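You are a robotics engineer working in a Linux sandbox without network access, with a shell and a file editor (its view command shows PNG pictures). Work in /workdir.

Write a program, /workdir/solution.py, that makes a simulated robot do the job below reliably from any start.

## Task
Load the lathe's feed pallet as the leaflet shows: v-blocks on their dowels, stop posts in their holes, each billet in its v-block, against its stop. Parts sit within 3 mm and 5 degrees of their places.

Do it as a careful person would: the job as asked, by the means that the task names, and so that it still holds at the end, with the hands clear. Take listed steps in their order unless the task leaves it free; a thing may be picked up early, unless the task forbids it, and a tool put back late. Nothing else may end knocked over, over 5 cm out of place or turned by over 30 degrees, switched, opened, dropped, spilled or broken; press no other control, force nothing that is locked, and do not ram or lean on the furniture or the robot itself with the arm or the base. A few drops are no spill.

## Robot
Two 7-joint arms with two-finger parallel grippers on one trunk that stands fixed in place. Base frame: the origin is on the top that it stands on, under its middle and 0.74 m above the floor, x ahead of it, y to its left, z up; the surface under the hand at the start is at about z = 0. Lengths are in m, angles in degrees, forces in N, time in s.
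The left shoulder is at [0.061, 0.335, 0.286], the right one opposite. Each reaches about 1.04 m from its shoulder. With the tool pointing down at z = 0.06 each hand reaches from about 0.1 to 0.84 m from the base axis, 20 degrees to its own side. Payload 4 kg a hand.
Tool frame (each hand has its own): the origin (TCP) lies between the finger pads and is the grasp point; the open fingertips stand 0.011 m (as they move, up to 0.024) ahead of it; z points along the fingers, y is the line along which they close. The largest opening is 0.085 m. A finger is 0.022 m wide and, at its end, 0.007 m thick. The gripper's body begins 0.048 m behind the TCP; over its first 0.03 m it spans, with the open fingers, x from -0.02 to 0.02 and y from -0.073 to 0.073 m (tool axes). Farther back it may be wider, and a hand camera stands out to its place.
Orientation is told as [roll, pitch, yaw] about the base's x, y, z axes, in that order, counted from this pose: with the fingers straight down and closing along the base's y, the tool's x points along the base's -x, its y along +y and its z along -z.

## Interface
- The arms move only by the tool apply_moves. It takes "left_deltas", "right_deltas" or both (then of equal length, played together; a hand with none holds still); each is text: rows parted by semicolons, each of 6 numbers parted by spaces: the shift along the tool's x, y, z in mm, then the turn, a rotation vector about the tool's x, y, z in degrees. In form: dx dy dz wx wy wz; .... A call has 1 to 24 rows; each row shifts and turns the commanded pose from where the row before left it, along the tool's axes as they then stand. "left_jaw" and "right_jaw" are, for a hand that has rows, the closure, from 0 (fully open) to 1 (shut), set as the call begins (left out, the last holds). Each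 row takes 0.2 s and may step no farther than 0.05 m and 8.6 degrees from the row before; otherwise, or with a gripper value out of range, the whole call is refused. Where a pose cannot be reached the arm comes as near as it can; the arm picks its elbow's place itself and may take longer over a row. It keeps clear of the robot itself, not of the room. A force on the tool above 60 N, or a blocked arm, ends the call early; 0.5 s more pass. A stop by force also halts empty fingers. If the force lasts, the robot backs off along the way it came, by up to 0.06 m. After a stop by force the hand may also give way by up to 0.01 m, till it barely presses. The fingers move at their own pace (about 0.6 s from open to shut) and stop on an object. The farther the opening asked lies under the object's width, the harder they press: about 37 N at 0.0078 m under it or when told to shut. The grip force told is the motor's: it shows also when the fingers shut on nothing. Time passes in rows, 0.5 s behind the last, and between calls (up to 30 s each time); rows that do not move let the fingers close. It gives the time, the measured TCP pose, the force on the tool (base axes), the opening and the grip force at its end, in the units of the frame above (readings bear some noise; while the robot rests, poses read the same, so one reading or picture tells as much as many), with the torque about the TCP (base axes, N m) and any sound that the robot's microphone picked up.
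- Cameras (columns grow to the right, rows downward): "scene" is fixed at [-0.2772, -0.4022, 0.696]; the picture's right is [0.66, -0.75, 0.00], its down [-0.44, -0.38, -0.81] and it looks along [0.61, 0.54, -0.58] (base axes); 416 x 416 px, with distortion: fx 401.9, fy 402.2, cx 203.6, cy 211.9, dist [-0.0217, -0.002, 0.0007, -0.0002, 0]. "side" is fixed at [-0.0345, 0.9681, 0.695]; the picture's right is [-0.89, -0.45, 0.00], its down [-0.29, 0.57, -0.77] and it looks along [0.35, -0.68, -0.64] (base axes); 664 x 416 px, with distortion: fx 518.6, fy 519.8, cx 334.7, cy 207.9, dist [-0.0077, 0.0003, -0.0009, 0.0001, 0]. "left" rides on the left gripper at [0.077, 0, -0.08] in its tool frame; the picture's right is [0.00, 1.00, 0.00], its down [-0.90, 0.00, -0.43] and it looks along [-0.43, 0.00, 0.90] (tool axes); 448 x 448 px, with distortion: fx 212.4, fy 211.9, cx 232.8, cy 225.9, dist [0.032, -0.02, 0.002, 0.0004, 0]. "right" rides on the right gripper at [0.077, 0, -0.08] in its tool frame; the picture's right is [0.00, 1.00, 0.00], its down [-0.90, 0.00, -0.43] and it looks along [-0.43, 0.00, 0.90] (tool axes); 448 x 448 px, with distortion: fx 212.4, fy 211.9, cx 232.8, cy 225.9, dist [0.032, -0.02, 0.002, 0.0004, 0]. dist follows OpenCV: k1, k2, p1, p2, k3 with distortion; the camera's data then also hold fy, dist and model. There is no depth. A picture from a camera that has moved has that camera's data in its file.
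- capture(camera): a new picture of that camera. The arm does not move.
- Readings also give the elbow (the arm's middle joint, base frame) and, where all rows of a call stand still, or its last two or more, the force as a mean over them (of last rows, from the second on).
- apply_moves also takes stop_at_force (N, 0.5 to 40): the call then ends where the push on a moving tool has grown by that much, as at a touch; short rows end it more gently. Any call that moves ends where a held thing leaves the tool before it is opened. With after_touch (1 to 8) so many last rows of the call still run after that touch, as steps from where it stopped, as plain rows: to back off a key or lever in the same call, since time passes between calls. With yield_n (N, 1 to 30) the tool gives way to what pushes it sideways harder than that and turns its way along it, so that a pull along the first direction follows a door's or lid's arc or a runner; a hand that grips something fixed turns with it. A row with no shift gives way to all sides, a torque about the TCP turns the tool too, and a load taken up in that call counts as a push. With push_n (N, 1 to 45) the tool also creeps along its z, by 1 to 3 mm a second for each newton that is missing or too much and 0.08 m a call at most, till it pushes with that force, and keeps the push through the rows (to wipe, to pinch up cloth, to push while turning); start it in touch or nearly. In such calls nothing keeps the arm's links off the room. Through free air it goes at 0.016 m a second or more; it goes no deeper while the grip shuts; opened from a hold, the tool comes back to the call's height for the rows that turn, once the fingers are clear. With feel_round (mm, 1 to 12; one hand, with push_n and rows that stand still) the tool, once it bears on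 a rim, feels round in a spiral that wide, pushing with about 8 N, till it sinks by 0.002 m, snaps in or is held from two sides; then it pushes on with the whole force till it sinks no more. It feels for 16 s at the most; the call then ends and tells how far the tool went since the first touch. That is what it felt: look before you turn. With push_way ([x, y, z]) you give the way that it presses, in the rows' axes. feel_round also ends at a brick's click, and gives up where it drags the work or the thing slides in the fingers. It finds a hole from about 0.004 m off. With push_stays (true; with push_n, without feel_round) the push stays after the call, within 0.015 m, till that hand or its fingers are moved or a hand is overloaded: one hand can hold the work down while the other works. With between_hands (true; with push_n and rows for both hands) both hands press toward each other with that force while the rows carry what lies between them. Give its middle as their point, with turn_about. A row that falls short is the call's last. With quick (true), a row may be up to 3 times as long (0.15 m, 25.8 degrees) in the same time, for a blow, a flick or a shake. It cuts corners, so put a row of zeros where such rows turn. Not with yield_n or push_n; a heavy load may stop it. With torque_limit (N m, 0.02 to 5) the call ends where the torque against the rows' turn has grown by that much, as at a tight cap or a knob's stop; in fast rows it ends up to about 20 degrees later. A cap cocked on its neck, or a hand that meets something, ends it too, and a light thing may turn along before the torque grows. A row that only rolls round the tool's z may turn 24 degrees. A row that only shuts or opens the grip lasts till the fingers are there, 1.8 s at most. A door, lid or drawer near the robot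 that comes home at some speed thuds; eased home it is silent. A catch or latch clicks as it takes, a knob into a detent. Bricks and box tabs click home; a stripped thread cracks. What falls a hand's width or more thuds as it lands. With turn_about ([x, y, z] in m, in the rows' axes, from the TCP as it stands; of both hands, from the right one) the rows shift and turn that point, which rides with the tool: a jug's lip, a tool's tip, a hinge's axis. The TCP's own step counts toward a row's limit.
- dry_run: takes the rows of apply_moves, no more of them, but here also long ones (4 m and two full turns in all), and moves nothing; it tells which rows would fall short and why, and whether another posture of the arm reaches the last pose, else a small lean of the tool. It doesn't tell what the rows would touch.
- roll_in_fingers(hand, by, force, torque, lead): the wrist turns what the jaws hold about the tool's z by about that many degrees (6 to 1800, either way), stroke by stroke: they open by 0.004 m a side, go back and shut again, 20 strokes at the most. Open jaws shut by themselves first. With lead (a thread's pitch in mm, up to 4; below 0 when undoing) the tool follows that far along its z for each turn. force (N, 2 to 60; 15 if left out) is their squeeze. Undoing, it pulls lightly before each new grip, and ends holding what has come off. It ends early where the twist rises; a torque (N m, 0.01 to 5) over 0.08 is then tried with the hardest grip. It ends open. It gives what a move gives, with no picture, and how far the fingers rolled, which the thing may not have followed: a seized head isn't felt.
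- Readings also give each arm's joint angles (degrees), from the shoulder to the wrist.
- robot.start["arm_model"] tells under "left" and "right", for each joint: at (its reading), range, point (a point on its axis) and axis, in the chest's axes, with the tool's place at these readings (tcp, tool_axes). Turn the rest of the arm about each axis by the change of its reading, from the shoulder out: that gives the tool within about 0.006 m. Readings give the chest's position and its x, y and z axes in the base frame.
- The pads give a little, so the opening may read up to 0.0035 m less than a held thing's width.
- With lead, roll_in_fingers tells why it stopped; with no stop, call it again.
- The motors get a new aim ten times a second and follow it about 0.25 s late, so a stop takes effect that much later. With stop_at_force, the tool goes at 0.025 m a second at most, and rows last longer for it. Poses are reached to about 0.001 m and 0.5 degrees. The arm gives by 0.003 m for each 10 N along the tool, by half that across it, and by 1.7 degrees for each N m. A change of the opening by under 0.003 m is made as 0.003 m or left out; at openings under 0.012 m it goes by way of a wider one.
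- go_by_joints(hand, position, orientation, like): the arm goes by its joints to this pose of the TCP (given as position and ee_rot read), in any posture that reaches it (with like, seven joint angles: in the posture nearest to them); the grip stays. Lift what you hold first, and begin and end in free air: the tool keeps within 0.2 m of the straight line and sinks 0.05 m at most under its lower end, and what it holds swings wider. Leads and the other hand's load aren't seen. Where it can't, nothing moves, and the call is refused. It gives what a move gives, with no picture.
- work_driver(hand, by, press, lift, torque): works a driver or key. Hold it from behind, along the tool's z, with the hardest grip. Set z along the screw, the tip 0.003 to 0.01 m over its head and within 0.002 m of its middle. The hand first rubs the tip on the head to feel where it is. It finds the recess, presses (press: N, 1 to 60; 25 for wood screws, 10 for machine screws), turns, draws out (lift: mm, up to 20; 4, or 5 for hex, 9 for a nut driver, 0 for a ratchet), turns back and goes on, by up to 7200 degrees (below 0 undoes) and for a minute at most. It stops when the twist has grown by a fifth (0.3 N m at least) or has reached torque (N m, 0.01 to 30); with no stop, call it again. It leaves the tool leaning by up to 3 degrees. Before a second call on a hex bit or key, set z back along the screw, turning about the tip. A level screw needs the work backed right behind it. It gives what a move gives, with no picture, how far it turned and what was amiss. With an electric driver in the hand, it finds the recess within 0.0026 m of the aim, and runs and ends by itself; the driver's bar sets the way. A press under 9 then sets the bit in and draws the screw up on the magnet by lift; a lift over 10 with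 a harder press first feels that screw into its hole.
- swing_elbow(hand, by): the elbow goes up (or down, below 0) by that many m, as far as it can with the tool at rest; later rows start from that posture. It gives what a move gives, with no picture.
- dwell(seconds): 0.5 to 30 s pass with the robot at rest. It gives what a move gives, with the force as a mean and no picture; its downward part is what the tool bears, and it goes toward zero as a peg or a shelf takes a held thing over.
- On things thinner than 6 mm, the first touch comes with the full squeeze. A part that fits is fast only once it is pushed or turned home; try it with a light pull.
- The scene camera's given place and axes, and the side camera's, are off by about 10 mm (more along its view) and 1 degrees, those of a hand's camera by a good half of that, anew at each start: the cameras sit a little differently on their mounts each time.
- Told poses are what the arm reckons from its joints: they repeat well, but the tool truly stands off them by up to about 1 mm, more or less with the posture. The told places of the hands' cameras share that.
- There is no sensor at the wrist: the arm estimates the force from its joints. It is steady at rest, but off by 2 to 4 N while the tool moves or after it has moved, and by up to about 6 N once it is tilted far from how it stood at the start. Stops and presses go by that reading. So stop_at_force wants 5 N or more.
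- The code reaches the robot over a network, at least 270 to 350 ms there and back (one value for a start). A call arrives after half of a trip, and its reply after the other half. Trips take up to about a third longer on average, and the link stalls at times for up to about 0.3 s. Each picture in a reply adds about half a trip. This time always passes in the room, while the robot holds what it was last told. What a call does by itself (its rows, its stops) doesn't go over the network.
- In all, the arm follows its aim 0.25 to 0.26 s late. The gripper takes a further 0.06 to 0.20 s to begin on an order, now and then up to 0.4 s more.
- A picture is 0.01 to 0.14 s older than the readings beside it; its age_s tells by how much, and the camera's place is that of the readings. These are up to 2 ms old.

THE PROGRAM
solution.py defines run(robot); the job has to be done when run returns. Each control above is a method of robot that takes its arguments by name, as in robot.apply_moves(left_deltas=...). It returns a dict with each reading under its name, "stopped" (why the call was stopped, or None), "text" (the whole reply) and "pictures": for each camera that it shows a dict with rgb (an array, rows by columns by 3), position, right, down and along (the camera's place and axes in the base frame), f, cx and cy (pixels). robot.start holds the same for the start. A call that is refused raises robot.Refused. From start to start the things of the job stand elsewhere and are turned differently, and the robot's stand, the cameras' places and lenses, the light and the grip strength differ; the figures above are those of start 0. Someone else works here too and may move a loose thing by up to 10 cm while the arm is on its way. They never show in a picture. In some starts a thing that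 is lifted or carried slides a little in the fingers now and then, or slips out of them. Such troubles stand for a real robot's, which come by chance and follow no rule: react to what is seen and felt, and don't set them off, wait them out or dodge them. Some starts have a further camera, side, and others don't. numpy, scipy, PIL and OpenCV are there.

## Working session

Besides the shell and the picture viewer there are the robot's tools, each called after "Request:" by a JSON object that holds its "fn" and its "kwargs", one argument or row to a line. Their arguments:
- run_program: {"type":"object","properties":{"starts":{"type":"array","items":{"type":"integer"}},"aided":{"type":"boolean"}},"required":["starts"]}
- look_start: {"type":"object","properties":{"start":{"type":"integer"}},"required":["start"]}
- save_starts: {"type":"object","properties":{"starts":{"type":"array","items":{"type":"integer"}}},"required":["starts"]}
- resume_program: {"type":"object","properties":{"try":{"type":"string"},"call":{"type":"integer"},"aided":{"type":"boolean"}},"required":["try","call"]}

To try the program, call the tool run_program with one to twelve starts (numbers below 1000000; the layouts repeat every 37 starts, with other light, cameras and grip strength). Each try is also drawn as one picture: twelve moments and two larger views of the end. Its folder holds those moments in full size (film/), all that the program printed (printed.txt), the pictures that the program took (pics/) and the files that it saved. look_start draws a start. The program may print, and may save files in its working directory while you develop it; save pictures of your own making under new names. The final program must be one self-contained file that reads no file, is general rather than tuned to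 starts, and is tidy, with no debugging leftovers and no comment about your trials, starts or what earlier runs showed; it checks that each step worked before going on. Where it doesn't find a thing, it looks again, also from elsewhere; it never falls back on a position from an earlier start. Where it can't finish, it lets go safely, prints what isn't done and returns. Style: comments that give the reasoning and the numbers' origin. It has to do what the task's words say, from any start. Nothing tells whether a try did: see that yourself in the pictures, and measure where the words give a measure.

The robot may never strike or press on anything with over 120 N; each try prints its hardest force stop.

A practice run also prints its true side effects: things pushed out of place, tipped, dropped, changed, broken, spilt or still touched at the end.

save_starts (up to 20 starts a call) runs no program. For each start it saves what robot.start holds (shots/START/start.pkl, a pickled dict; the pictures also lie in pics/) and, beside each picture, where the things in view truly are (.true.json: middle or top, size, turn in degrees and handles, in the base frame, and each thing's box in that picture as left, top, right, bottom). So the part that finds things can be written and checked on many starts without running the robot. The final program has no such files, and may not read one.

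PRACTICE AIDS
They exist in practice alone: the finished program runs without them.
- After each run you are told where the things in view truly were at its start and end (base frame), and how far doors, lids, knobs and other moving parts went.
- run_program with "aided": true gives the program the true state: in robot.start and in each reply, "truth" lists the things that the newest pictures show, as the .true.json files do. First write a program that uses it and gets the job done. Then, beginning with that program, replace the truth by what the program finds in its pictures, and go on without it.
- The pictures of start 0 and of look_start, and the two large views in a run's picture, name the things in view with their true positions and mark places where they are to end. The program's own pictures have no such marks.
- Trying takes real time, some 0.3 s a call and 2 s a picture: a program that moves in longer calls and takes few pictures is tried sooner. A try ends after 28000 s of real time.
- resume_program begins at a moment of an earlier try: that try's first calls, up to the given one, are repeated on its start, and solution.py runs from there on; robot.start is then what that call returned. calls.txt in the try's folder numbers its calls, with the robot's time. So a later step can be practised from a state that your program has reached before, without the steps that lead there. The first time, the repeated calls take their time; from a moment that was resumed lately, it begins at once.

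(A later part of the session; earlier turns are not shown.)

```bash
cd /workdir && cat dev/parts/a_head.py dev/parts/b_geom.py dev/parts/c_shapes.py
```

```text
"""Load the lathe's feed pallet: five v-blocks, five stop posts, five billets.

Everything is found with the two hand cameras, by fitting the edges of solid
models to the pictures.  Each part is then fetched with a grip chosen for reach
and clearance, measured again in the fingers above its place, set down against
a force limit and inspected.  Lengths are in m, angles in degrees, forces in N.
"""
import itertools
from functools import cached_property, lru_cache

import cv2
import numpy as np
from scipy.ndimage import maximum_filter
from scipy.spatial import ConvexHull
from scipy.spatial.distance import cdist
from scipy.spatial.transform import Rotation

# ------------------------------------------------------------------ geometry

X, Y, Z = np.eye(3)
inv = np.linalg.inv
norm = np.linalg.norm


def unit(v):
    return np.asarray(v, float) / np.maximum(norm(v, axis=-1, keepdims=True), 1e-12)


def wrap(angle):
    return (angle + 180) % 360 - 180


def heading(v):
    return np.degrees(np.arctan2(v[1], v[0]))


def angle_about(a, b, axis):
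    return np.degrees(np.arctan2(np.cross(a, b) @ axis, a @ b))


def shift(*offset):
    T = np.eye(4)
    T[:3, 3] = np.ravel(offset)
    return T


def turn(vector):
    """Pose that turns by a rotation vector in degrees."""
    T = np.eye(4)
    T[:3, :3] = cv2.Rodrigues(np.radians(np.asarray(vector, float)))[0]
    return T


def twist(T):
    """Shift and rotation vector of a pose, as six numbers."""
    return np.r_[T[:3, 3], Rotation.from_matrix(T[:3, :3]).as_rotvec(degrees=True)]


def untwist(six):
    T = turn(six[3:])
    T[:3, 3] = six[:3]
    return T


def carry(T, points):
    return points @ T[:3, :3].T + T[:3, 3]


def apart(A, B):
    """Distance and angle between two poses."""
    six = twist(inv(A) @ B)
    return norm(six[:3]), norm(six[3:])


def box(xs, ys, zs):
    return np.array(list(itertools.product(xs, ys, zs)), float)


def circle(radius, z, x=0.0, y=0.0, count=24):
    a = np.linspace(0, 2 * np.pi, count, endpoint=False)
    return np.c_[x + radius * np.cos(a), y + radius * np.sin(a), np.full(count, z)]


def drum(radius, low, high, x=0.0, y=0.0):
    return np.vstack([circle(radius, z, x, y, 16) for z in (low, high)])


class Shape:
    """A rigid thing: convex solids for hiding and clearance, edges for fitting."""

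    def __init__(self, *solids):
        self.solids = solids
        self.planes = [np.unique(ConvexHull(s).equations.round(6), axis=0) for s in solids]
        self.corners = np.vstack(solids)
        self.low, self.high = self.corners.min(0), self.corners.max(0)
        self.middle = (self.low + self.high) / 2
        self.radius = norm(self.corners - self.middle, axis=1).max()
        self.edges = np.empty((0, 9))   # point, direction, way to the brighter side (or 0)
        self.barrel = None              # radius, bottom and top of a round side along z

    def add_line(self, *corners, step=0.003, bright=0):
        """Straight edges, without their rounded ends; bright is 1 where the side of their middle is brighter."""
        for a, b in zip(np.array(corners[:-1]), np.array(corners[1:])):
            count = max(1, round(norm(b - a) / step) - 1)
            inward = bright * unit(np.mean(corners, axis=0) - (a + b) / 2)
            for k in np.arange(1, count + 1) / (count + 1):
                self.edges = np.vstack([self.edges, np.r_[a + k * (b - a), unit(b - a), inward]])

    def add_circle(self, radius, z, x=0.0, y=0.0, bright=0, count=16):
        """A level round edge; bright is 1 where its outside is brighter, -1 its inside."""
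        out = circle(1, 0, count=count)
        rows = np.c_[circle(radius, z, x, y, count), np.cross(Z, out), bright * out]
        self.edges = np.vstack([self.edges, rows])

    def outline(self, eye):
        """The edges, with the two lines along which a round side turns away from eye."""
        if self.barrel is None:
            return self.edges
        radius, low, high = self.barrel
        spread = np.degrees(np.arccos(radius / max(norm(eye[:2]), 1.01 * radius)))
        heights = np.linspace(low, high, int((high - low) / 0.003) + 2)[1:-1]
        rows = np.zeros((2, len(heights), 9))
        for row, a in zip(rows, np.radians(heading(eye) + np.array([-spread, spread]))):
            row[:, :2], row[:, 2], row[:, 5] = (radius * np.cos(a), radius * np.sin(a)), heights, 1
        return np.vstack([self.edges, *rows])

    def distance(self, points):
        """How far points lie outside (never overestimated); below 0 inside."""
        return np.min([(points @ p[:, :3].T + p[:, 3]).max(1) for p in self.planes], axis=0)

    def hides(self, eye, points, grow):
        """Which points the shape, grown by a margin, hides from eye."""
        hidden = np.zeros(len(points), bool)
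        for p in self.planes:
            outside = p[:, :3] @ eye + p[:, 3] - grow
            rate = (points - eye) @ p[:, :3].T + 1e-12
            crossing = -outside / rate
            enter = np.where(rate < 0, crossing, 0).max(1)
            leave = np.where(rate > 0, crossing, 1).min(1)
            hidden |= enter < np.minimum(leave, 1)
        return hidden

    @cached_property
    def skins(self):
        """Points on each solid's surface, about a fifth of its size apart."""
        weights = np.array([w for w in itertools.product(range(6), repeat=3) if sum(w) == 5]) / 5
        skins = []
        for solid in self.solids:
            points = np.vstack([solid, *weights @ solid[ConvexHull(solid).simplices]])
            cell = np.clip(np.ptp(solid, axis=0) / 4, 0.002, 0.012)
            skins.append(points[np.unique(np.round(points / cell), axis=0, return_index=True)[1]])
        return skins

    @cached_property
    def skin(self):
        points = np.vstack(self.skins)
        return points[self.distance(points) > -1e-4]


def clearance(points, obstacles, enough=0.05):
    """The least distance from points to obstacles, given as (shape, pose); at most enough."""
    middle = (points.min(0) + points.max(0)) / 2
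    radius = norm(points.max(0) - middle)
    for shape, T in obstacles:
        if norm(carry(T, shape.middle) - middle) < radius + shape.radius + enough:
            local = (points - T[:3, 3]) @ T[:3, :3]
            local = local[((local > shape.low - abs(enough)) & (local < shape.high + abs(enough))).all(1)]
            if len(local):
                enough = min(enough, shape.distance(local).min())
    return enough


# ---------------------------------------------------------------- the things
# Sizes were measured on close pictures of the parts and by touching the bench.

PLATE_TOP = 0.019
DOWEL_TOP = 0.030
PITCH = 0.076                    # between the pallet's stations, along its x
BLOCK_Y = -0.0025                # a v-block's middle on the pallet; its dowels are LUG either side
LUG = 0.028
NEAR_HOLE, FAR_HOLE = 0.0455, 0.0655
GROOVE = 0.014                   # height of the foot of the 90 degree groove in a v-block
POST_RADIUS, POST_LENGTH, SPIGOT = 0.008, 0.065, 0.012
RACK_TOP, RACK_HOLES = 0.017, 0.044 * np.arange(-2, 3)
SQUARE = [(-1, -1), (1, -1), (1, 1), (-1, 1), (-1, -1)]

# The leaflet's plan, stations 1 to 5: v-block and its height; billet, its length and diameter.
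PLAN = [("blue", 0.033, "aluminium", 0.120, 0.045),
        ("green", 0.026, "copper", 0.080, 0.028),
        ("red", 0.031, "nylon", 0.120, 0.040),
        ("yellow", 0.028, "steel", 0.080, 0.032),
        ("white", 0.025, "brass", 0.120, 0.025)]


def pallet_shape():
    """Origin on the bench under the middle; x from station 1 to 5, y toward the holes."""
    length, width = 0.196, 0.083
    stations = PITCH * np.arange(-2, 3)
    dowels = list(itertools.product(stations, (BLOCK_Y - LUG, BLOCK_Y + LUG)))
    shape = Shape(box((-length, length), (-width, width), (0, PLATE_TOP)),
                  *(drum(0.004, PLATE_TOP, DOWEL_TOP, x, y) for x, y in dowels))
    for z in (0, PLATE_TOP):
        shape.add_line(*((x * length, y * width, z) for x, y in SQUARE), step=0.012)
    for x, y in itertools.product(stations, (NEAR_HOLE, FAR_HOLE)):     # the white rings
        shape.add_circle(0.0086, PLATE_TOP, x, y, bright=-1)
        shape.add_circle(0.0056, PLATE_TOP, x, y, bright=1)
    return shape


def block_shape(height):
    """Origin under the middle; the groove and the two lugs lie along y."""
    side, end, lug_side, lug_end, lug_top = 0.024, 0.020, 0.015, 0.037, 0.006
    mouth = height - GROOVE
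    halves = [np.array([(s * x, y, z) for y in (-end, end) for x, z in
                        ((0, 0), (side, 0), (side, height), (mouth, height), (0, GROOVE))]) for s in (-1, 1)]
    shape = Shape(*halves, box((-lug_side, lug_side), (-lug_end, lug_end), (0, lug_top)))
    for s, t in itertools.product((-1, 1), repeat=2):
        def line(*corners):
            shape.add_line(*((s * x, t * y, z) for x, y, z in corners))
        line((0, end, GROOVE), (mouth, end, height), (side, end, height), (side, end, 0), (lug_side, end, 0))
        for x, z in ((side, 0), (side, height), (mouth, height)):
            line((x, 0, z), (x, end, z))
        for z in (0, lug_top):
            line((lug_side, end, z), (lug_side, lug_end - 0.002, z))
            line((lug_side - 0.002, lug_end, z), (0, lug_end, z))
    for y in (-LUG, LUG):
        shape.add_circle(0.0045, lug_top, 0, y, bright=1)
    return shape


def billet_shape(length, diameter):
    """Origin in the middle, axis along z."""
    shape = Shape(drum(diameter / 2, -length / 2, length / 2))
    shape.barrel = (diameter / 2, -length / 2, length / 2)
    for z in (-length / 2, length / 2):
        shape.add_circle(diameter / 2 - 0.0003, z, count=32)
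    return shape


def post_shape():
    """Origin at the shoulder that the post stands on, axis along z, spigot below, top chamfered by 1 mm."""
    top = POST_LENGTH - SPIGOT
    shape = Shape(np.vstack([drum(POST_RADIUS, 0, top - 0.001), circle(POST_RADIUS - 0.001, top, count=16)]),
                  drum(0.005, -SPIGOT, 0))
    shape.barrel = (POST_RADIUS, 0, top)
    for radius, z in ((POST_RADIUS - 0.001, top), (POST_RADIUS - 0.0002, 0), (0.0047, 0.0003 - SPIGOT)):
        shape.add_circle(radius, z, count=32)
    return shape


def rack_shape(*solids):
    """The posts' wooden rack, along y, with any further solids."""
    length, width = 0.107, 0.015
    shape = Shape(box((-width, width), (-length, length), (0, RACK_TOP)), *solids)
    for z in (0, RACK_TOP):
        shape.add_line(*((x * width, y * length, z) for x, y in SQUARE), step=0.006)
    return shape


def full_rack_shape():
    """The rack with its five posts, which tell it from other wooden things."""
    top = RACK_TOP + POST_LENGTH - SPIGOT
    shape = rack_shape(*(drum(POST_RADIUS - 0.001, RACK_TOP, top, 0, y) for y in RACK_HOLES))
    for y in RACK_HOLES:
        shape.add_circle(POST_RADIUS - 0.0005, top, 0, y)
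    return shape


def leaflet_shape():
    """An A3 sheet on a stand, leaning back along x by 30 degrees; origin at the middle of its lower edge."""
    sheet = [((x + 1) / 2 * 0.149, y * 0.212, 0.004 + (x + 1) / 2 * 0.258) for x, y in SQUARE]
    shape = Shape(np.vstack([sheet, box((0, 0.19), (-0.212, 0.212), (0,))]))
    shape.add_line(*sheet, step=0.012, bright=1)
    return shape


def fingertip(gap):
    """How far the fingertips stand ahead of the TCP: they swing on 57 mm links."""
    return np.sqrt(0.05715 ** 2 - (gap / 2 - 0.0049) ** 2) - 0.0326


@lru_cache(maxsize=None)
def hand_shape(gap_mm):
    """The gripper, its camera and the wrist, in the tool frame."""
    pad, tip = gap_mm / 2000, fingertip(gap_mm / 1000)
    finger = [(pad, tip), (pad + 0.007, tip), (pad + 0.012, tip - 0.009),
              (pad + 0.015, tip - 0.038), (pad, tip - 0.038)]
    knuckle = [(pad + 0.002, tip - 0.038), (pad + 0.015, tip - 0.038), (pad + 0.031, tip - 0.047),
               (pad + 0.031, tip - 0.056), (pad + 0.002, tip - 0.056)]
    links = [(pad + 0.001, tip - 0.052), (pad + 0.031, tip - 0.052), (0.068, -0.070),
             (0.068, -0.093), (0.006, -0.080)]
    solids = [np.array([(x, s * y, z) for x in (-half, half) for y, z in profile])
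              for s in (-1, 1) for profile, half in ((finger, 0.011), (knuckle, 0.014), (links, 0.020))]
    palm = np.vstack([box((-0.02, 0.02), (-0.02, 0.02), (-0.062,)), drum(0.039, -0.145, -0.085)])
    return Shape(*solids, palm,
                 box((-0.060, -0.035), (-0.022, 0.022), (-0.118, -0.075)),     # box opposite the camera
                 box((0.030, 0.078), (-0.047, 0.047), (-0.175, -0.135)),       # the wrist's own sensor head
                 drum(0.040, -0.340, -0.145),
                 box((0.035, 0.102), (-0.022, 0.022), (-0.112, -0.072)))       # camera on its bracket


@lru_cache(maxsize=None)
def finger_shape(gap_mm):
    """The part of the hand that its own camera sees."""
    return Shape(*hand_shape(gap_mm).solids[:6])
```

```bash
cd /workdir && cat dev/parts/d_view.py dev/parts/e_arm.py
```

```text
# -------------------------------------------------------------------- seeing

# The hand camera in the tool frame as the robot tells it; calibrate() finds the true offset.
CAMERA = shift(0.0772, 0, -0.080) @ turn(-25.52 * Y) @ turn(90 * Z)


class Camera:
    """What is learnt about a hand camera; its views share it, so that it holds for older ones too."""

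    def __init__(self):
        self.mount = CAMERA             # its pose in the tool frame
        self.bench = np.zeros(3)        # the bench top's tones in its pictures


class View:
    """A hand camera's picture, with where the hand stood."""

    def __init__(self, picture, gap, camera):
        told = shift(picture["position"])
        axes = np.array([picture[k] for k in ("right", "down", "along")], float).T
        told[:3, :3] = Rotation.from_matrix(axes).as_matrix()
        self.hand = told @ inv(CAMERA)
        self.camera = camera
        self.fingers = finger_shape(round(gap * 1000))
        self.focal = np.array([picture["f"], picture.get("fy", picture["f"])])
        self.centre = np.array([picture["cx"], picture["cy"]])
        self.dist = np.array(picture.get("dist", np.zeros(5)), float)
        self.rgb = cv2.GaussianBlur(np.asarray(picture["rgb"], np.float32), (0, 0), 0.5)
        # The gripper's body fills the picture from 36 degrees under its middle on.
        self.size = np.array([self.rgb.shape[1], min(self.rgb.shape[0], int(picture["cy"] + 0.73 * picture["f"]))])

    @property
    def eye(self):
        return self.hand @ self.camera.mount

    def pixels(self, points):
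        """Where points of the camera's frame show."""
        x, y = (points[:, :2] / np.maximum(points[:, 2:], 1e-3)).T
        k1, k2, p1, p2, k3 = self.dist
        r = np.minimum(x * x + y * y, 2.5)          # the lens model holds only within the picture
        gain = 1 + r * (k1 + r * (k2 + r * k3))
        return self.centre + self.focal * np.c_[x * gain + 2 * p1 * x * y + p2 * (r + 2 * x * x),
                                                y * gain + 2 * p2 * x * y + p1 * (r + 2 * y * y)]

    def project(self, points):
        return self.pixels(carry(inv(self.eye), points))

    def sees(self, points, others=()):
        """Which points of the base frame are in the picture and not behind fingers or others."""
        uv = self.project(points)
        seen = ((uv > 3) & (uv < self.size - 4)).all(1)
        eye = self.eye[:3, 3]
        for shape, T in [(self.fingers, self.hand), *others]:
            # only sight lines that pass through the thing's bounding sphere need the exact test
            toward, rays = carry(T, shape.middle) - eye, points - eye
            along = np.clip(rays @ toward / (rays * rays).sum(1), 0, 1)
            near = seen & (norm(rays * along[:, None] - toward, axis=1) < shape.radius + 0.002)
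            if near.any():
                back = inv(T)
                seen[near] = ~shape.hides(carry(back, eye), carry(back, points[near]), 0.0012)
        return seen

    def open_pixels(self, others):
        """1 in the picture, but 0 on the fingers and on others."""
        mask = np.ones(self.size[::-1], np.uint8)
        for shape, T in [(self.fingers, self.hand), *others]:
            for skin in shape.skins:
                points = carry(inv(self.eye) @ T, skin)
                points = points[points[:, 2] > 0.1 * norm(points, axis=1)]      # those before the lens
                if len(points):
                    cv2.fillConvexPoly(mask, cv2.convexHull(self.pixels(points).astype(np.int32)), 0)
        return cv2.erode(mask, np.ones((5, 5)), borderValue=0).astype(np.float32)


def sample(image, uv):
    """Image values at positions given as an array of rows by columns by 2."""
    return cv2.remap(image, np.asarray(uv, np.float32), None, cv2.INTER_LINEAR, None, cv2.BORDER_REPLICATE)


STEP = 0.5          # pixels between the samples across an edge
FEW = 15            # fewer visible edge points than this do not fix a pose


def edge_profiles(view, shape, placed, steps, others, reach):
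    """Contrast across each visible model edge, and how each parameter would move that edge.

    placed is the shape's pose in the camera's frame; steps are the same after a
    small change of each parameter in turn.
    """
    eye = inv(placed)[:3, 3]
    edges = shape.outline(eye)
    edges = edges[~shape.hides(eye, edges[:, :3], -0.0005)]
    edges = edges[view.sees(carry(view.eye @ placed, edges[:, :3]), others)]
    if not len(edges):
        return np.empty((0, int(2 * reach / STEP) + 1)), np.empty((0, len(steps)))
    points = edges[:, :3]
    uv = view.pixels(carry(placed, points))
    along = unit(view.pixels(carry(placed, points + 1e-4 * edges[:, 3:6])) - uv)
    across = along[:, ::-1] * [1, -1]
    sign = np.sign(((view.pixels(carry(placed, points + 1e-4 * edges[:, 6:])) - uv) * across).sum(1))
    offsets = np.arange(-reach - 3.5, reach + 3.5 + STEP / 2, STEP)
    line = uv[:, None] + offsets[:, None] * across[:, None]
    colours = sum(sample(view.rgb, line + k * along[:, None]) for k in (-1, 0, 1)) / 3
    # The rise over 2 pixels, less a share of the rise over 7, so that soft shadows and highlights drop out.
    rise = colours[:, 9:-5] - colours[:, 5:-9] - 0.22 * (colours[:, 14:] - colours[:, :-14])
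    # Contrast is judged against the local brightness, so that dim and bright pictures read alike.
    contrast = norm(rise, axis=2) / (norm(colours, axis=2).mean(1, keepdims=True) + 60)
    contrast[sign[:, None] * rise.sum(2) < 0] = 0
    moves = np.array([((view.pixels(carry(T, points)) - uv) * across).sum(1) for T in steps]).T
    return contrast, moves


def strength(contrast):
    """0 for picture grain, near 1 for any real edge, so that no single edge outvotes the rest."""
    return contrast ** 2 / (contrast ** 2 + 0.035 ** 2)


def peaks(contrast):
    """Strength of the edges in each profile: 0 except where the contrast is greatest."""
    return np.where(contrast >= maximum_filter(contrast, (1, 3)), strength(contrast), 0)


def best_guesses(contrast, moves, x, spread):
    """The three best different steps from x: many random ones, each pulled onto its nearest edges."""
    votes, rows = peaks(contrast).astype(np.float32), np.arange(len(contrast))
    offsets = STEP * (np.arange(votes.shape[1], dtype=np.float32) - votes.shape[1] // 2)
    tries = spread * np.random.default_rng(0).normal(size=(1500, len(x)))
    tries[0] = 0
    products = (moves[:, :, None] * moves[:, None]).reshape(len(moves), -1)
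    for width, keep in ((max(2, offsets[-1] / 8), 150), (1.5, 60), (1.0, 30)):
        pulls = votes[:, None] * np.exp(-0.5 * ((offsets[:, None] - offsets) / width) ** 2)
        worth, nearest = pulls.max(2), offsets[pulls.argmax(2)]
        worth[:, [0, -1]] = 0
        for _ in range(3):
            index = np.clip(np.rint((tries @ moves.T - offsets[0]) / STEP), 0, len(offsets) - 1).astype(int)
            order = np.argsort(0.002 * ((x + tries) ** 2).sum(1) - worth[rows, index].mean(1))[:keep]
            weight, aim = worth[rows, index[order]] ** 2 / width ** 2, nearest[rows, index[order]]
            normal = (weight @ products).reshape(-1, len(x), len(x)) + np.eye(len(x))
            tries = np.linalg.solve(normal, ((weight * aim) @ moves - x)[..., None])[..., 0]
        shifts = tries @ moves.T
        twin = np.triu(cdist(shifts, shifts) < 0.7 * np.sqrt(len(moves)), 1).any(0)
        tries = tries[~twin]
    return tries[:3]


def fit_edges(views, shape, place, count, others=(), search=True):
    """Fit parameters so that the shape's edges fall on edges of the pictures.

    place(parameters, view) is the shape's pose in that camera's frame.  The
    parameters are scaled so that 1 is their expected size.  Returns them and their
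    support: the share of the visible edge points that found an edge, about 0.3 by chance.
    """
    def measure(x, reach):
        parts = [edge_profiles(v, shape, place(x, v), [place(x + 0.01 * e, v) for e in np.eye(count)],
                               others, reach) for v in views]
        return np.vstack([p[0] for p in parts]), np.vstack([p[1] for p in parts]) / 0.01

    def guesses(x, spread):
        moves = measure(x, 1)[1]
        if len(moves) < FEW:
            return []
        contrast, moves = measure(x, int(np.clip(2.5 * spread * np.median(norm(moves, axis=1)), 4, 30)))
        return list(x + best_guesses(contrast, moves, x, spread))

    def polish(x):
        for width in (1.2, 0.7, 0.5):
            contrast, moves = measure(x, 3)
            if len(moves) < FEW:
                return x, 0.0
            before, here, after = contrast[:, :-2], contrast[:, 1:-1], contrast[:, 2:]
            offset = STEP * (np.arange(here.shape[1]) + 1
                             + (after - before) / np.maximum(2 * (2 * here - before - after), 1e-6)) - 3
            weight = peaks(contrast)[:, 1:-1]
            pick = (np.arange(len(here)), (weight / (1 + (offset / (2 * width)) ** 2)).argmax(1))
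            offset, weight = np.clip(offset[pick], -4, 4), weight[pick]
            step = np.zeros(count)
            for _ in range(4):
                w = weight / (1 + ((offset - moves @ step) / width) ** 2) ** 2
                step = np.linalg.solve(moves.T @ (w[:, None] * moves) + np.eye(count), moves.T @ (w * offset) - x)
            x = x + step
        return x, np.mean(weight * np.exp(-((offset - moves @ step) / 1.3) ** 2))

    # The profiles hold only near where they were taken, so the search is repeated from its best result.
    fits = [polish(np.zeros(count))]
    for spread in (1.2, 0.5) if search else ():
        start = fits[0][0] if spread < 1 else np.zeros(count)
        fits += [polish(x) for x in guesses(start, spread)[:3 if spread > 1 else 1]]
        fits.sort(key=lambda fit: 0.002 * fit[0] @ fit[0] - fit[1])
    return fits[0]


def fit_pose(views, shape, start, doubt, others=(), search=True, axes=None):
    """Refine a pose.  doubt is its uncertainty along and about axes (the base's if left out)."""
    free = np.flatnonzero(doubt)
    scale = np.diag(doubt)[free]
    frame = np.eye(4) if axes is None else axes.copy()
    frame[:3, 3] = carry(start, shape.middle)
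    rest = inv(frame) @ start

    def moved(x):
        return frame @ untwist(x @ scale) @ rest

    back = {view: inv(view.eye) for view in views}
    x, support = fit_edges(views, shape, lambda x, v: back[v] @ moved(x), len(free), others, search)
    return moved(x), support


def fit_mount(views, shape, pose):
    """Where a camera sits on its hand, from its pictures of one level thing: (mount, pose, support).

    The told place is off by some 5 mm and 0.5 degrees, and by up to 20 mm along the view.
    """
    scale = np.array([0.005, 0.005, 0.006, 0.6, 0.6, 0.6, 0.004, 0.004, 0.0005, 1])
    best = (CAMERA, pose, 0)
    for along in (0, 0.012, -0.012, 0.022, -0.022):
        def moved(x, start=CAMERA @ shift(along * Z)):
            return start @ untwist((x * scale)[:6]), pose @ untwist(np.r_[(x * scale)[6:9], 0, 0, x[9]])

        x, support = fit_edges(views, shape, lambda x, v: inv(v.hand @ moved(x)[0]) @ moved(x)[1], len(scale))
        if support > best[2]:
            best = (*moved(x), support)
        if support > 0.72:
            break
    return best


# ------------------------------------------------------------------ the arms
# The lengths are those of robot.start["arm_model"].

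SHOULDER = {"left": np.array([0.06, 0.33, 0.2857]), "right": np.array([0.06, -0.33, 0.2857])}
MIRROR = {"left": 1, "right": -1}
UPPER_ARM, FOREARM, HAND = 0.4208, 0.3143, 0.3095
OPEN = 0.0853                           # the gap at a closure of 0; it falls in proportion
DOWN = np.diag([-1.0, 1, -1, 1])        # the tool's axes at roll, pitch and yaw 0
ROD = Shape(drum(0.05, -0.03, 0.35))    # about one link of an arm


class Trouble(Exception):
    """A step did not work as planned; the job goes on from what the pictures show."""


def posture(side, T):
    """Joint angles, elbow and wrist for a tool pose, with the elbow straight up."""
    shoulder, fingers, s = SHOULDER[side], T[:3, 2], MIRROR[side]
    wrist = T[:3, 3] - HAND * fingers
    reach, out = norm(wrist - shoulder), unit(wrist - shoulder)
    hinge = unit(np.cross(Z, out))
    cosine = np.clip((UPPER_ARM ** 2 + reach ** 2 - FOREARM ** 2) / (2 * UPPER_ARM * reach), -1, 1)
    upper = cosine * out + np.sqrt(1 - cosine ** 2) * np.cross(out, hinge)
    elbow = shoulder + UPPER_ARM * upper
    fore = unit(wrist - elbow)
    bend = unit(np.cross(fore, fingers))
    angles = [-s * heading(out), angle_about(Z, upper, hinge), 0, angle_about(upper, fore, hinge),
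              s * angle_about(hinge, bend, fore), angle_about(fore, fingers, bend),
              s * angle_about(-bend, T[:3, 1], fingers)]
    return np.array(angles), elbow, wrist


def strain(side, T):
    """0 for an easy pose, 1 at the edge of the joints' ranges, more where it is out of reach.

    The edges lie a little inside the ranges, and away from a straight elbow or
    wrist, where the arm could not move the tool in every direction.
    """
    q = posture(side, T)[0]
    return max(0, (abs(q[0]) - 140) / 25, (q[3] - 128) / 14, (45 - q[3]) / 27, (abs(q[4]) - 90) / 60,
               (q[5] - 100) / 13, (30 - q[5]) / 16, (abs(q[6]) - 135) / 33)


def to_polar(side, T):
    """A pose as: the wrist's radius and bearing from the shoulder, the TCP's height, the
    tool's lean (a level rotation vector) and its spin, both seen along that bearing.

    Paths that are straight in these numbers stay within reach and never wind
    the last joint through its stop, which lies at a spin of 0 and 360.
    """
    angles, _, wrist = posture(side, T)
    out = wrist - SHOULDER[side]
    seen = turn(-heading(out) * Z) @ T
    lean = unit(np.cross(-Z, seen[:3, 2])) * np.degrees(np.arccos(np.clip(-seen[2, 2], -1, 1)))
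    about = 180 - MIRROR[side] * angles[6]
    spin = about + wrap(heading((turn(-lean) @ seen @ DOWN)[:, 0]) - about)
    return np.array([norm(out[:2]), heading(out), T[2, 3], lean[0], lean[1], spin])


def from_polar(side, polar):
    radius, bearing, height, lean_x, lean_y, spin = polar
    swing = turn(bearing * Z)
    T = swing @ turn([lean_x, lean_y, 0]) @ turn(spin * Z) @ DOWN
    T[:3, 3] = SHOULDER[side] + radius * swing[:3, 0] + HAND * T[:3, 2]
    T[2, 3] = height
    return T


def polar_path(side, stops, step):
    """Poses through the polar stops, at most step and 7 degrees apart (a row may have 8.6)."""
    poses = [from_polar(side, stops[0])]
    for a, b in zip(stops, stops[1:]):
        for count in itertools.count(1):
            leg = [from_polar(side, a + (b - a) * k / count) for k in range(count + 1)]
            gaps = np.array([apart(p, q) for p, q in zip(leg, leg[1:])])
            if (gaps <= (step, 7)).all():
                break
        poses += leg[1:] if gaps.max() > 1e-6 else []
    return poses[1:]


def link_points(side, T):
    """Points along the middle of the upper arm and the forearm."""
    _, elbow, wrist = posture(side, T)
    return np.vstack([np.linspace(SHOULDER[side], elbow, 8)[3:], np.linspace(elbow, wrist, 7)[1:]])


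class Arm:
    """One arm, its gripper and its camera."""

    def __init__(self, robot, side):
        self.robot, self.side = robot, side
        self.camera = Camera()
        self.load = None                # the thing in the fingers
        self.grip = None                # and its pose in the tool frame
        self.note(robot.start)
        self.aim = self.pose            # rows count from the commanded pose, so it is kept track of

    def note(self, reply):
        def reading(name):
            return np.array(reply[f"{self.side}_{name}"], float)
        self.pose = shift(reading("position"))
        self.pose[:3, :3] = Rotation.from_euler("xyz", reading("ee_rot"), degrees=True).as_matrix()
        self.pose = self.pose @ DOWN
        self.gap = float(reading("finger_gap"))
        self.force = reading("ft_force")
        self.elbow = reading("elbow")
        self.stopped = reply.get("stopped")

    def follow(self, poses, gap=None, **options):
        """Go through poses, one row each.  Returns False where the call was stopped."""
        if gap is not None:
            options[f"{self.side}_jaw"] = float(np.clip(1 - gap / OPEN, 0, 1))
        for first in range(0, len(poses), 24):
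            part = poses[first:first + 24]
            rows = [twist(inv(a) @ b) * [1000, 1000, 1000, 1, 1, 1] for a, b in zip([self.aim, *part], part)]
            options[f"{self.side}_deltas"] = ";".join(" ".join(f"{v:.3f}" for v in row) for row in rows)
            self.note(self.robot.apply_moves(**options))
            if self.stopped:
                self.aim = self.pose
                return False
            self.aim = part[-1]
        return True

    def line(self, goal, step=0.02, gap=None, **options):
        """Go straight to goal."""
        way = twist(inv(self.aim) @ goal)
        count = int(max(norm(way[:3]) / step, norm(way[3:]) / 6)) + 1
        return self.follow([self.aim @ untwist(way * k / count) for k in range(1, count + 1)], gap, **options)

    def settle(self, goal):
        """Go straight to goal, then make up for what the joints' friction and the load's weight leave."""
        moved = self.line(goal, 0.01) and self.follow([goal])
        for _ in range(3):
            distance, angle = apart(self.pose, goal)
            if not moved or distance < 0.0004 and angle < 0.35:
                break
            self.aim = self.pose
            moved = self.line(goal, 0.01) and self.follow([goal])
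        return moved

    def fingers(self, gap):
        """Open or close; the still rows cover the gripper's delay and travel."""
        self.follow([self.aim] * 4, gap)

    def swing(self, goal):
        """Go by the joints, into the posture that posture() describes."""
        orientation = Rotation.from_matrix((goal @ DOWN)[:3, :3]).as_euler("xyz", degrees=True)
        self.note(self.robot.go_by_joints(hand=self.side, position=goal[:3, 3].tolist(),
                                          orientation=orientation.tolist(),
                                          like=posture(self.side, goal)[0].tolist()))
        self.aim = self.pose

    def look(self):
        return View(self.robot.capture(camera=self.side)["pictures"][self.side], self.gap, self.camera)

    def body(self):
        """The arm as obstacles for the other one."""
        parts = [(hand_shape(85), self.pose)]
        wrist = self.pose[:3, 3] - HAND * self.pose[:3, 2]
        for a, b in ((self.elbow, SHOULDER[self.side]), (self.elbow, wrist)):
            parts.append((ROD, shift(a) @ turn(unit(np.cross(Z, b - a)) * np.degrees(np.arccos(unit(b - a)[2])))))
        return parts
```

```bash
cd /workdir && cat dev/parts/f_parts.py dev/parts/f_search.py dev/parts/g_plan.py
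```

```text
# ------------------------------------------------------- the parts and places

class Thing:
    """Something that is looked for: its shape, its colour and where it is."""

    def __init__(self, name, colour, shape, rests):
        self.name, self.colour, self.shape = name, colour, shape
        self.rests = rests      # how it may lie on the bench, the usual way first; see search()
        self.pose = None        # in the base frame; None while it is not known


class Part(Thing):
    """A thing that goes onto the pallet."""

    step = 0            # of the leaflet
    depth = 0.010       # how far past the centre of a hold the fingertips go
    lead = 0.0          # how far over its seat it first meets the pallet
    doubt = ()          # how far off a found pose may be, along and about the base's axes
    holds = ()          # (centre, closing direction, width, cost)
    spins = ()          # turns that leave it looking the same

    def __init__(self, name, colour, shape, rests, station, y, z):
        super().__init__(name, colour, shape, rests)
        self.station = station
        self.place = shift(PITCH * (station - 2), y, PLATE_TOP + z)     # on the pallet
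        self.done = False
        self.last_seen = None       # a point near which to look when the pose is lost
        self.failures = []          # (side, tool pose) of grips that did not work

    def lying(self, vector):
        """Turned by a rotation vector and set on the bench."""
        return shift(0, 0, -carry(turn(vector), self.shape.corners)[:, 2].min()) @ turn(vector)

    def normal(self, pose):
        """The same pose, told in the way that the holds expect."""
        return pose

    def offset(self, seat):
        """How far it is from a seat: distance and angle."""
        angle = min(apart(self.pose, seat @ spin)[1] for spin in self.spins)
        return norm(carry(self.pose, self.shape.middle) - carry(seat, self.shape.middle)), angle


class Block(Part):
    step, lead, doubt = 1, DOWEL_TOP - PLATE_TOP, (0.004, 0.004, 0.001, 0, 0, 12)
    spins = (np.eye(4), turn(180 * Z))
    # By its sides; by the ends of its body, in the middle or at one cheek; by its lugs.
    holds = ((GROOVE * Z, X, 0.048, 0), (0.018 * Z, Y, 0.040, 2), ((0.016, 0, 0.023), Y, 0.040, 5),
             ((-0.016, 0, 0.023), Y, 0.040, 5), (0.005 * Z, Y, 0.074, 8))

    def __init__(self, station, colour, height):
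        super().__init__(f"{colour} v-block", colour, block_shape(height), [], station, BLOCK_Y, 0)
        half, whole = range(0, 180, 60), range(0, 360, 60)
        self.rests = [(np.eye(4), half), (self.lying(90 * Y), whole),
                      (self.lying(180 * Y), half), (self.lying(126 * X), whole)]


class Round(Part):
    """A part that is round about its z."""

    def normal(self, pose):
        return pose @ turn(heading(-pose[2, :2]) * Z) if abs(pose[2, 2]) < 0.8 else pose     # x points down

    def offset(self, seat):
        angle = min(np.degrees(np.arccos(min(1, self.pose[:3, 2] @ (seat @ spin)[:3, 2]))) for spin in self.spins)
        return super().offset(seat)[0], angle


class Post(Round):
    step, lead, doubt = 2, SPIGOT, (0.003, 0.003, 0.001, 1, 1, 0)
    spins = [turn(a * Z) for a in range(0, 360, 30)]
    holds = [(height * Z, turn(a * Z)[:3, 0], 2 * POST_RADIUS, cost)
             for a in range(0, 180, 30) for height, cost in ((0.039, 0), (0.028, 1))]

    def __init__(self, station, hole):
        super().__init__(f"stop post {station + 1}", "steel", post_shape(), [], station, hole, 0)
        self.rests = [(self.lying(90 * Y), (0, 180)), (self.lying(180 * Y), (0,))]


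class Billet(Round):
    lead, doubt = 0.008, (0.004, 0.004, 0.004, 6, 6, 4)
    spins = [turn(flip * X) @ turn(roll * Z) for flip in (0, 180) for roll in (0, 18, -18)]

    def __init__(self, station, metal, length, diameter, hole, block_height):
        axis = GROOVE + diameter / np.sqrt(2)       # its height in the 90 degree groove
        super().__init__(f"{metal} billet", metal, billet_shape(length, diameter), [],
                         station, hole - POST_RADIUS - length / 2, axis)
        self.place = self.place @ turn(90 * Z) @ turn(90 * Y)
        self.step = 3 if hole == FAR_HOLE else 4
        self.depth = min(self.depth, axis - block_height - 0.001)       # the fingertips must clear the block
        self.rests = [(shift(0.005 * Z) @ self.lying(90 * Y), (0,))]    # on the bench, or 10 mm up on its rack
        self.holds = [(along * Z, turn(roll * Z)[:3, 1], diameter, abs(along) / 0.005 + abs(roll) / 10)
                      for along in (0, 0.012, -0.012) for roll in (0, 18, -18)]


def make_parts():
    parts = []
    for station, (colour, height, metal, length, diameter) in enumerate(PLAN):
        hole = FAR_HOLE if length > 0.1 else NEAR_HOLE
        parts += [Block(station, colour, height), Post(station, hole),
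                  Billet(station, metal, length, diameter, hole, height)]
    return sorted(parts, key=lambda part: part.step)


# The robot's own columns and the foot of its camera pole, as the hand cameras show them.
ROBOT = [(Shape(drum(0.05, 0, 0.34)), shift(0.06, y, 0)) for y in (-0.33, 0.33)]
ROBOT.append((Shape(drum(0.055, 0, 0.16)), np.eye(4)))

# The post rack is screwed to the bench, so the bench is told from it, with x toward the wall.
BENCH_TOP = (shift(-0.125, 0.025, 0), 0.41, 0.61)
WALL = Shape(box((0.32, 0.5), (-2, 2), (0, 1.5)))
BILLET_RACK = Shape(box((-0.24, 0.07), (-0.34, -0.28), (0, 0.008)))


# ------------------------------------------------------------------- finding

# Ranges of log(red/green), log(green/blue) and log(brightness), each counted from the bench
# top's own, which takes out the light and the camera's colour cast.  Bare metal mirrors the
# grey bench, so it is told by its stripes instead: by how it differs from its surroundings.
COLOURS = {
    "pallet": ((-0.12, 0.08), (-0.25, 0.02), (-1.3, -0.2)),
    "wood": ((0.12, 0.45), (0.15, 0.6), (-0.6, 0.7)),
    "blue": ((-1.2, -0.22), (-1.2, -0.28), (-2, 2)),
    "green": ((-1.5, -0.35), (0.2, 1.0), (-2, 2)),
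    "red": ((0.6, 2.0), (-0.2, 0.3), (-2, 2)),
    "yellow": ((-0.05, 0.45), (0.6, 3.0), (-2, 2)),
    "white": ((-0.08, 0.08), (-0.08, 0.1), (0.2, 2)),
    "brass": ((-0.02, 0.4), (0.35, 2.0), (-2, 2)),
    "copper": ((0.28, 0.8), (0.15, 0.7), (-2, 2)),
    "nylon": ((-0.06, 0.1), (-0.04, 0.16), (0.25, 2)),
    "aluminium": ((-0.09, 0.09), (-0.12, 0.08), (-1, 2)),
    "steel": ((-0.12, 0.09), (-0.2, 0.06), (-1.2, 1)),
}
BARE_METAL = ("aluminium", "steel")
CELL = 0.004


class Map:
    """Pictures laid onto a level plane, so that things show in their true size and from all sides at once.

    An area is a level frame and the half lengths of a rectangle about its origin.
    Each cell tells, from 0 to 1, how far the views agree that it has the thing's colour.
    """

    def __init__(self, thing, views, area, height, others):
        self.shape = thing.shape
        self.frame = area[0] @ shift(-area[1], -area[2], 0)
        xs, ys = np.meshgrid(*(np.arange(0, 2 * half, CELL) for half in area[1:]))
        points = carry(self.frame, np.c_[xs.ravel(), ys.ravel(), np.full(xs.size, height)])
        low, high = np.array(COLOURS[thing.colour]).T
        total, cover = np.zeros(xs.shape), 0.02
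        for view in views:
            local = carry(inv(view.eye), points)
            uv = view.pixels(local).reshape(*xs.shape, 2)
            # near and steep sight counts most
            weight = (view.eye[2, 3] - height) ** 2 / norm(local, axis=1) ** 3 * (local[:, 2] > 0.02)
            weight = weight.reshape(xs.shape) * sample(view.open_pixels(others), uv)
            rgb = sample(view.rgb, uv)
            tone = tones(rgb) - view.camera.bench
            tone[rgb.min(2) > 235] = (0, 0, 0.5)        # where the picture burns out, it is white
            fits = np.clip(0.5 + np.minimum(tone - low, high - tone) / (0.05, 0.05, 0.15), 0, 1).prod(2)
            if thing.colour in BARE_METAL:
                level = np.where(weight > 0, np.clip(128 + 80 * tone[..., 2], 0, 255), 128).astype(np.uint8)
                above = (level.astype(float) - cv2.medianBlur(level, 25)) / 80
                # a shadow is only dark; metal has a highlight within its width
                fits *= np.clip(abs(above) / 0.15 - 0.3, 0, 1) * np.clip(maximum_filter(fits * above, 7) / 0.2, 0, 1)
            total, cover = total + weight * fits, cover + weight
        self.cells = (total / cover).astype(np.float32)

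    def stencil(self, pose):
        """Weights that average over the footprint, less the average over a band round it."""
        half = int(self.shape.radius / CELL) + 8
        inside = np.zeros((2 * half + 1, 2 * half + 1), np.uint8)
        for solid in self.shape.solids:
            corners = (solid - self.shape.middle) @ pose[:2, :3].T / CELL + half
            cv2.fillConvexPoly(inside, cv2.convexHull(np.rint(corners).astype(np.int32)), 1)
        band = cv2.dilate(inside, np.ones((9, 9))) - cv2.dilate(inside, np.ones((3, 3)))
        return inside / inside.sum() - band / band.sum()

    def match(self, pose):
        """Near 1 where the thing, so placed, covers a patch of its colour; 0 on an even ground."""
        pose = inv(self.frame) @ pose
        stencil = self.stencil(pose)
        centre = tuple(carry(pose, self.shape.middle)[:2] / CELL)
        return float((cv2.getRectSubPix(self.cells, stencil.shape, centre) * stencil).sum())

    def spots(self, rest, count):
        """The poses that match best, for a thing that lies as in rest, turned any way."""
        turns = [turn(yaw * Z) @ rest for yaw in np.arange(0, 360, 4 if self.shape.radius > 0.1 else 10)]
        stencils = [self.stencil(pose) for pose in turns[:len(turns) // 2]]
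        matches = np.array([cv2.filter2D(self.cells, -1, s, borderType=cv2.BORDER_CONSTANT) for s in stencils])
        best = matches.max(0)
        tops = np.argwhere((best == maximum_filter(best, 9)) & (best > max(0.12, 0.6 * best.max())))
        spots = []
        for row, column in sorted(tops, key=lambda top: -best[tuple(top)])[:count]:
            pose = turns[matches[:, row, column].argmax()]
            middle = carry(pose, self.shape.middle)
            spots.append(self.frame @ shift(column * CELL - middle[0], row * CELL - middle[1], 0) @ pose)
        return spots


def tones(rgb):
    red, green, blue = np.moveaxis(np.log(rgb + 4), -1, 0)
    return np.stack([red - green, green - blue, (red + green + blue) / 3], axis=-1)


def bench_tones(views):
    """The tones of the bench top: it fills most of the ground before the robot."""
    points = box(np.arange(0.05, 0.6, 0.02), np.arange(-0.25, 0.5, 0.02), (0,))
    seen = np.vstack([tones(sample(v.rgb, v.project(points[v.sees(points)])[None]))[0] for v in views])
    return np.median(seen[(cdist(seen[::10], seen) < 0.1).sum(1).argsort()[-20:] * 10], axis=0)


def best_views(views, shape, pose, others, count):
    """The views that show most of a thing, and largest."""
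    points = carry(pose, shape.skin[::max(1, len(shape.skin) // 40)])
    worth = [v.sees(points, others).mean() ** 3 / norm(v.eye[:3, 3] - pose[:3, 3]) for v in views]
    return [views[k] for k in np.argsort(worth)[::-1][:count] if worth[k] > 0.2]


def search(thing, views, area, others, rests, doubt, sights=3):
    """Where a thing most likely is, by its colour and its edges together; None if nowhere.

    rests are the ways it may lie, each with the turns that its footprint cannot tell apart.
    The score is the edges' support times the colour's match: true finds have 0.3 to 0.8.
    """
    best = (0.22, None)
    for rest, yaws in rests:
        ground = Map(thing, views, area, carry(rest, thing.shape.middle)[2], others)
        for spot in ground.spots(rest, 3):
            near = best_views(views, thing.shape, spot, others, sights)
            pivot = shift(carry(spot, thing.shape.middle))
            for yaw in yaws if near else ():
                pose, support = fit_pose(near, thing.shape, pivot @ turn(yaw * Z) @ inv(pivot) @ spot, doubt, others)
                best = max(best, (support * ground.match(pose), pose), key=lambda found: found[0])
    return best


# ------------------------------------------------------------------ planning

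PAD_HALF = 0.011        # half a finger's width
LEANS = (0, 8, -8, 16, -16, 25, -25, 35, -35, 45, -45, 55, -55)
HOVER = 0.06            # height over a grip or a seat at which free moves end


def raised(T, height):
    return shift(0, 0, height) @ T


def backed(T, distance):
    """The tool drawn back between its pads, as nearly straight up as they allow."""
    return shift(distance * unit(Z - T[2, 1] * T[:3, 1])) @ T


def hand_points(T, gap):
    return carry(T, hand_shape(round(gap * 1000)).skin)


def effort(side, T):
    """How little a tool pose is liked: upright and well within reach is best."""
    lean = np.degrees(np.arccos(np.clip(-T[2, 2], -1, 1)))
    if lean > 65:
        return np.inf
    worst = max(strain(side, T), strain(side, raised(T, HOVER)))
    return (lean / 25) ** 2 + 2 * worst ** 2 if worst < 1 else np.inf


def crowding(side, T, width, opening, obstacles):
    """A cost for little room round the hand as it comes, grips and leaves; infinite where it would touch."""
    if clearance(link_points(side, T), obstacles, 0.08) < 0.07:
        return np.inf
    closed = hand_points(T, width)
    if closed[:, 2].min() < 0.001 or clearance(closed, obstacles, 0.001) < 0.0005:
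        return np.inf
    points = np.vstack([hand_points(backed(T, h), opening) for h in (0, 0.012, 0.03, HOVER)])
    if points[:, 2].min() < 0.001:
        return np.inf
    room = clearance(points, obstacles, 0.006)
    return (0.006 - room) / 0.004 if room > 0.0005 else np.inf


def grasps(part):
    """(cost, tool pose, width) for the ways to hold a part as it now lies."""
    for centre, across, width, cost in part.holds:
        centre, across = carry(part.pose, centre), part.pose[:3, :3] @ across
        if abs(across[2]) > 0.45:
            continue
        down = unit(across[2] * across - Z)
        deepest = min(part.depth, centre[2] - 0.003 - abs(across[2]) * (width / 2 + 0.012))
        for (depth, extra), lean, sign in itertools.product(((deepest, 0), (deepest / 2, 1)), LEANS, (1, -1)):
            if depth < 0.0015:
                continue
            # The pads' lowest corner lies depth under the centre, and the centre
            # lies in the middle of the span of the pads that reaches below it.
            fingers = turn(lean * across)[:3, :3] @ down
            sine, cosine = abs(np.sin(np.radians(lean))), np.cos(np.radians(lean))
            span = min(2 * PAD_HALF, depth / max(sine, 1e-6))
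            bite = (depth - span / 2 * sine) / cosine
            low_side = np.sign(lean) * np.cross(fingers, across)
            T = shift(centre - (fingertip(width) - bite) * fingers - (PAD_HALF - span / 2) * low_side)
            T[:3, :3] = np.c_[np.cross(sign * across, fingers), sign * across, fingers]
            yield cost + extra + (2 * PAD_HALF - span) / 0.010, T, width


def best_put(side, part, grip, width, seats, obstacles, limit=np.inf):
    """The cheapest way to set a held part on one of seats, (cost, pose): cost and the part's pose."""
    options = [(cost + effort(side, seat @ spin @ inv(grip)), seat @ spin)
               for cost, seat in seats for spin in part.spins]
    best = (np.inf, None)
    for cost, pose in sorted(options, key=lambda o: o[0]):
        if cost >= min(limit, best[0]):
            break
        cost += crowding(side, pose @ inv(grip), width, width + 0.008, obstacles)
        if cost < best[0]:
            best = (cost, pose)
    return best


def best_move(part, seats, obstacles, handicap):
    """The cheapest (cost, side, tool pose, width, opening) that takes a part to one of seats."""
    options = [(cost + handicap(side, T) + effort(side, T), side, T, width)
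               for cost, T, width in grasps(part) for side in SHOULDER]
    best = (np.inf,)
    for cost, side, T, width in sorted(options, key=lambda o: o[0]):
        if cost >= best[0]:
            break
        if clearance(hand_points(T, width + 0.003), [(part.shape, part.pose)], 0.001) < 0:
            continue
        put = best_put(side, part, inv(T) @ part.pose, width, seats, obstacles, best[0] - cost)[0]
        for play, extra in ((0.016, 0), (0.007, 1)):
            opening = min(width + play, OPEN)
            if cost + put + extra < best[0]:
                total = cost + put + extra + crowding(side, T, width, opening, obstacles)
                if total < best[0]:
                    best = (total, side, T, width, opening)
    return best


def route(arm, goal, obstacles, gap):
    """Poses from where the arm is to goal, at the lowest level that is clear; None if there is none."""
    side = arm.side
    cloud = hand_shape(round(gap * 1000)).skin
    if arm.load:
        cloud = np.vstack([cloud, carry(arm.grip, arm.load.shape.skin)])

    def room(T):
        points = carry(T, cloud)
        return min(points[:, 2].min(), clearance(points, obstacles, 0.02),
                   clearance(link_points(side, T), obstacles, 0.08) - 0.06)

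    # Near its two ends a path may be as tight, and as near the joints' limits, as the ends are.
    ends = [(T[:3, 3], room(T) - 0.002) for T in (arm.aim, goal)]
    limit = max(1, strain(side, arm.aim) + 0.1)

    def free(T):
        need = min([0.018] + [least + 0.15 * norm((T[:3, 3] - at)[:2]) for at, least in ends])
        return strain(side, T) <= limit and room(T) >= need

    start, end = to_polar(side, arm.aim), to_polar(side, goal)
    for level, radius in [(level, radius) for level in (0, 0.11, 0.14, 0.18, 0.24, 0.33, 0.40)
                          for radius in (None, 0.36, 0.5)]:
        lifted = [np.r_[p[:2], max(p[2], level), p[3:]] for p in (start, end)]
        detour = [np.r_[radius, p[1:]] for p in lifted] if radius else []
        poses = polar_path(side, [start, lifted[0], *detour, lifted[1], end], 0.03)
        if all(free(T) for T in poses):
            return poses or [goal]
    return None
```

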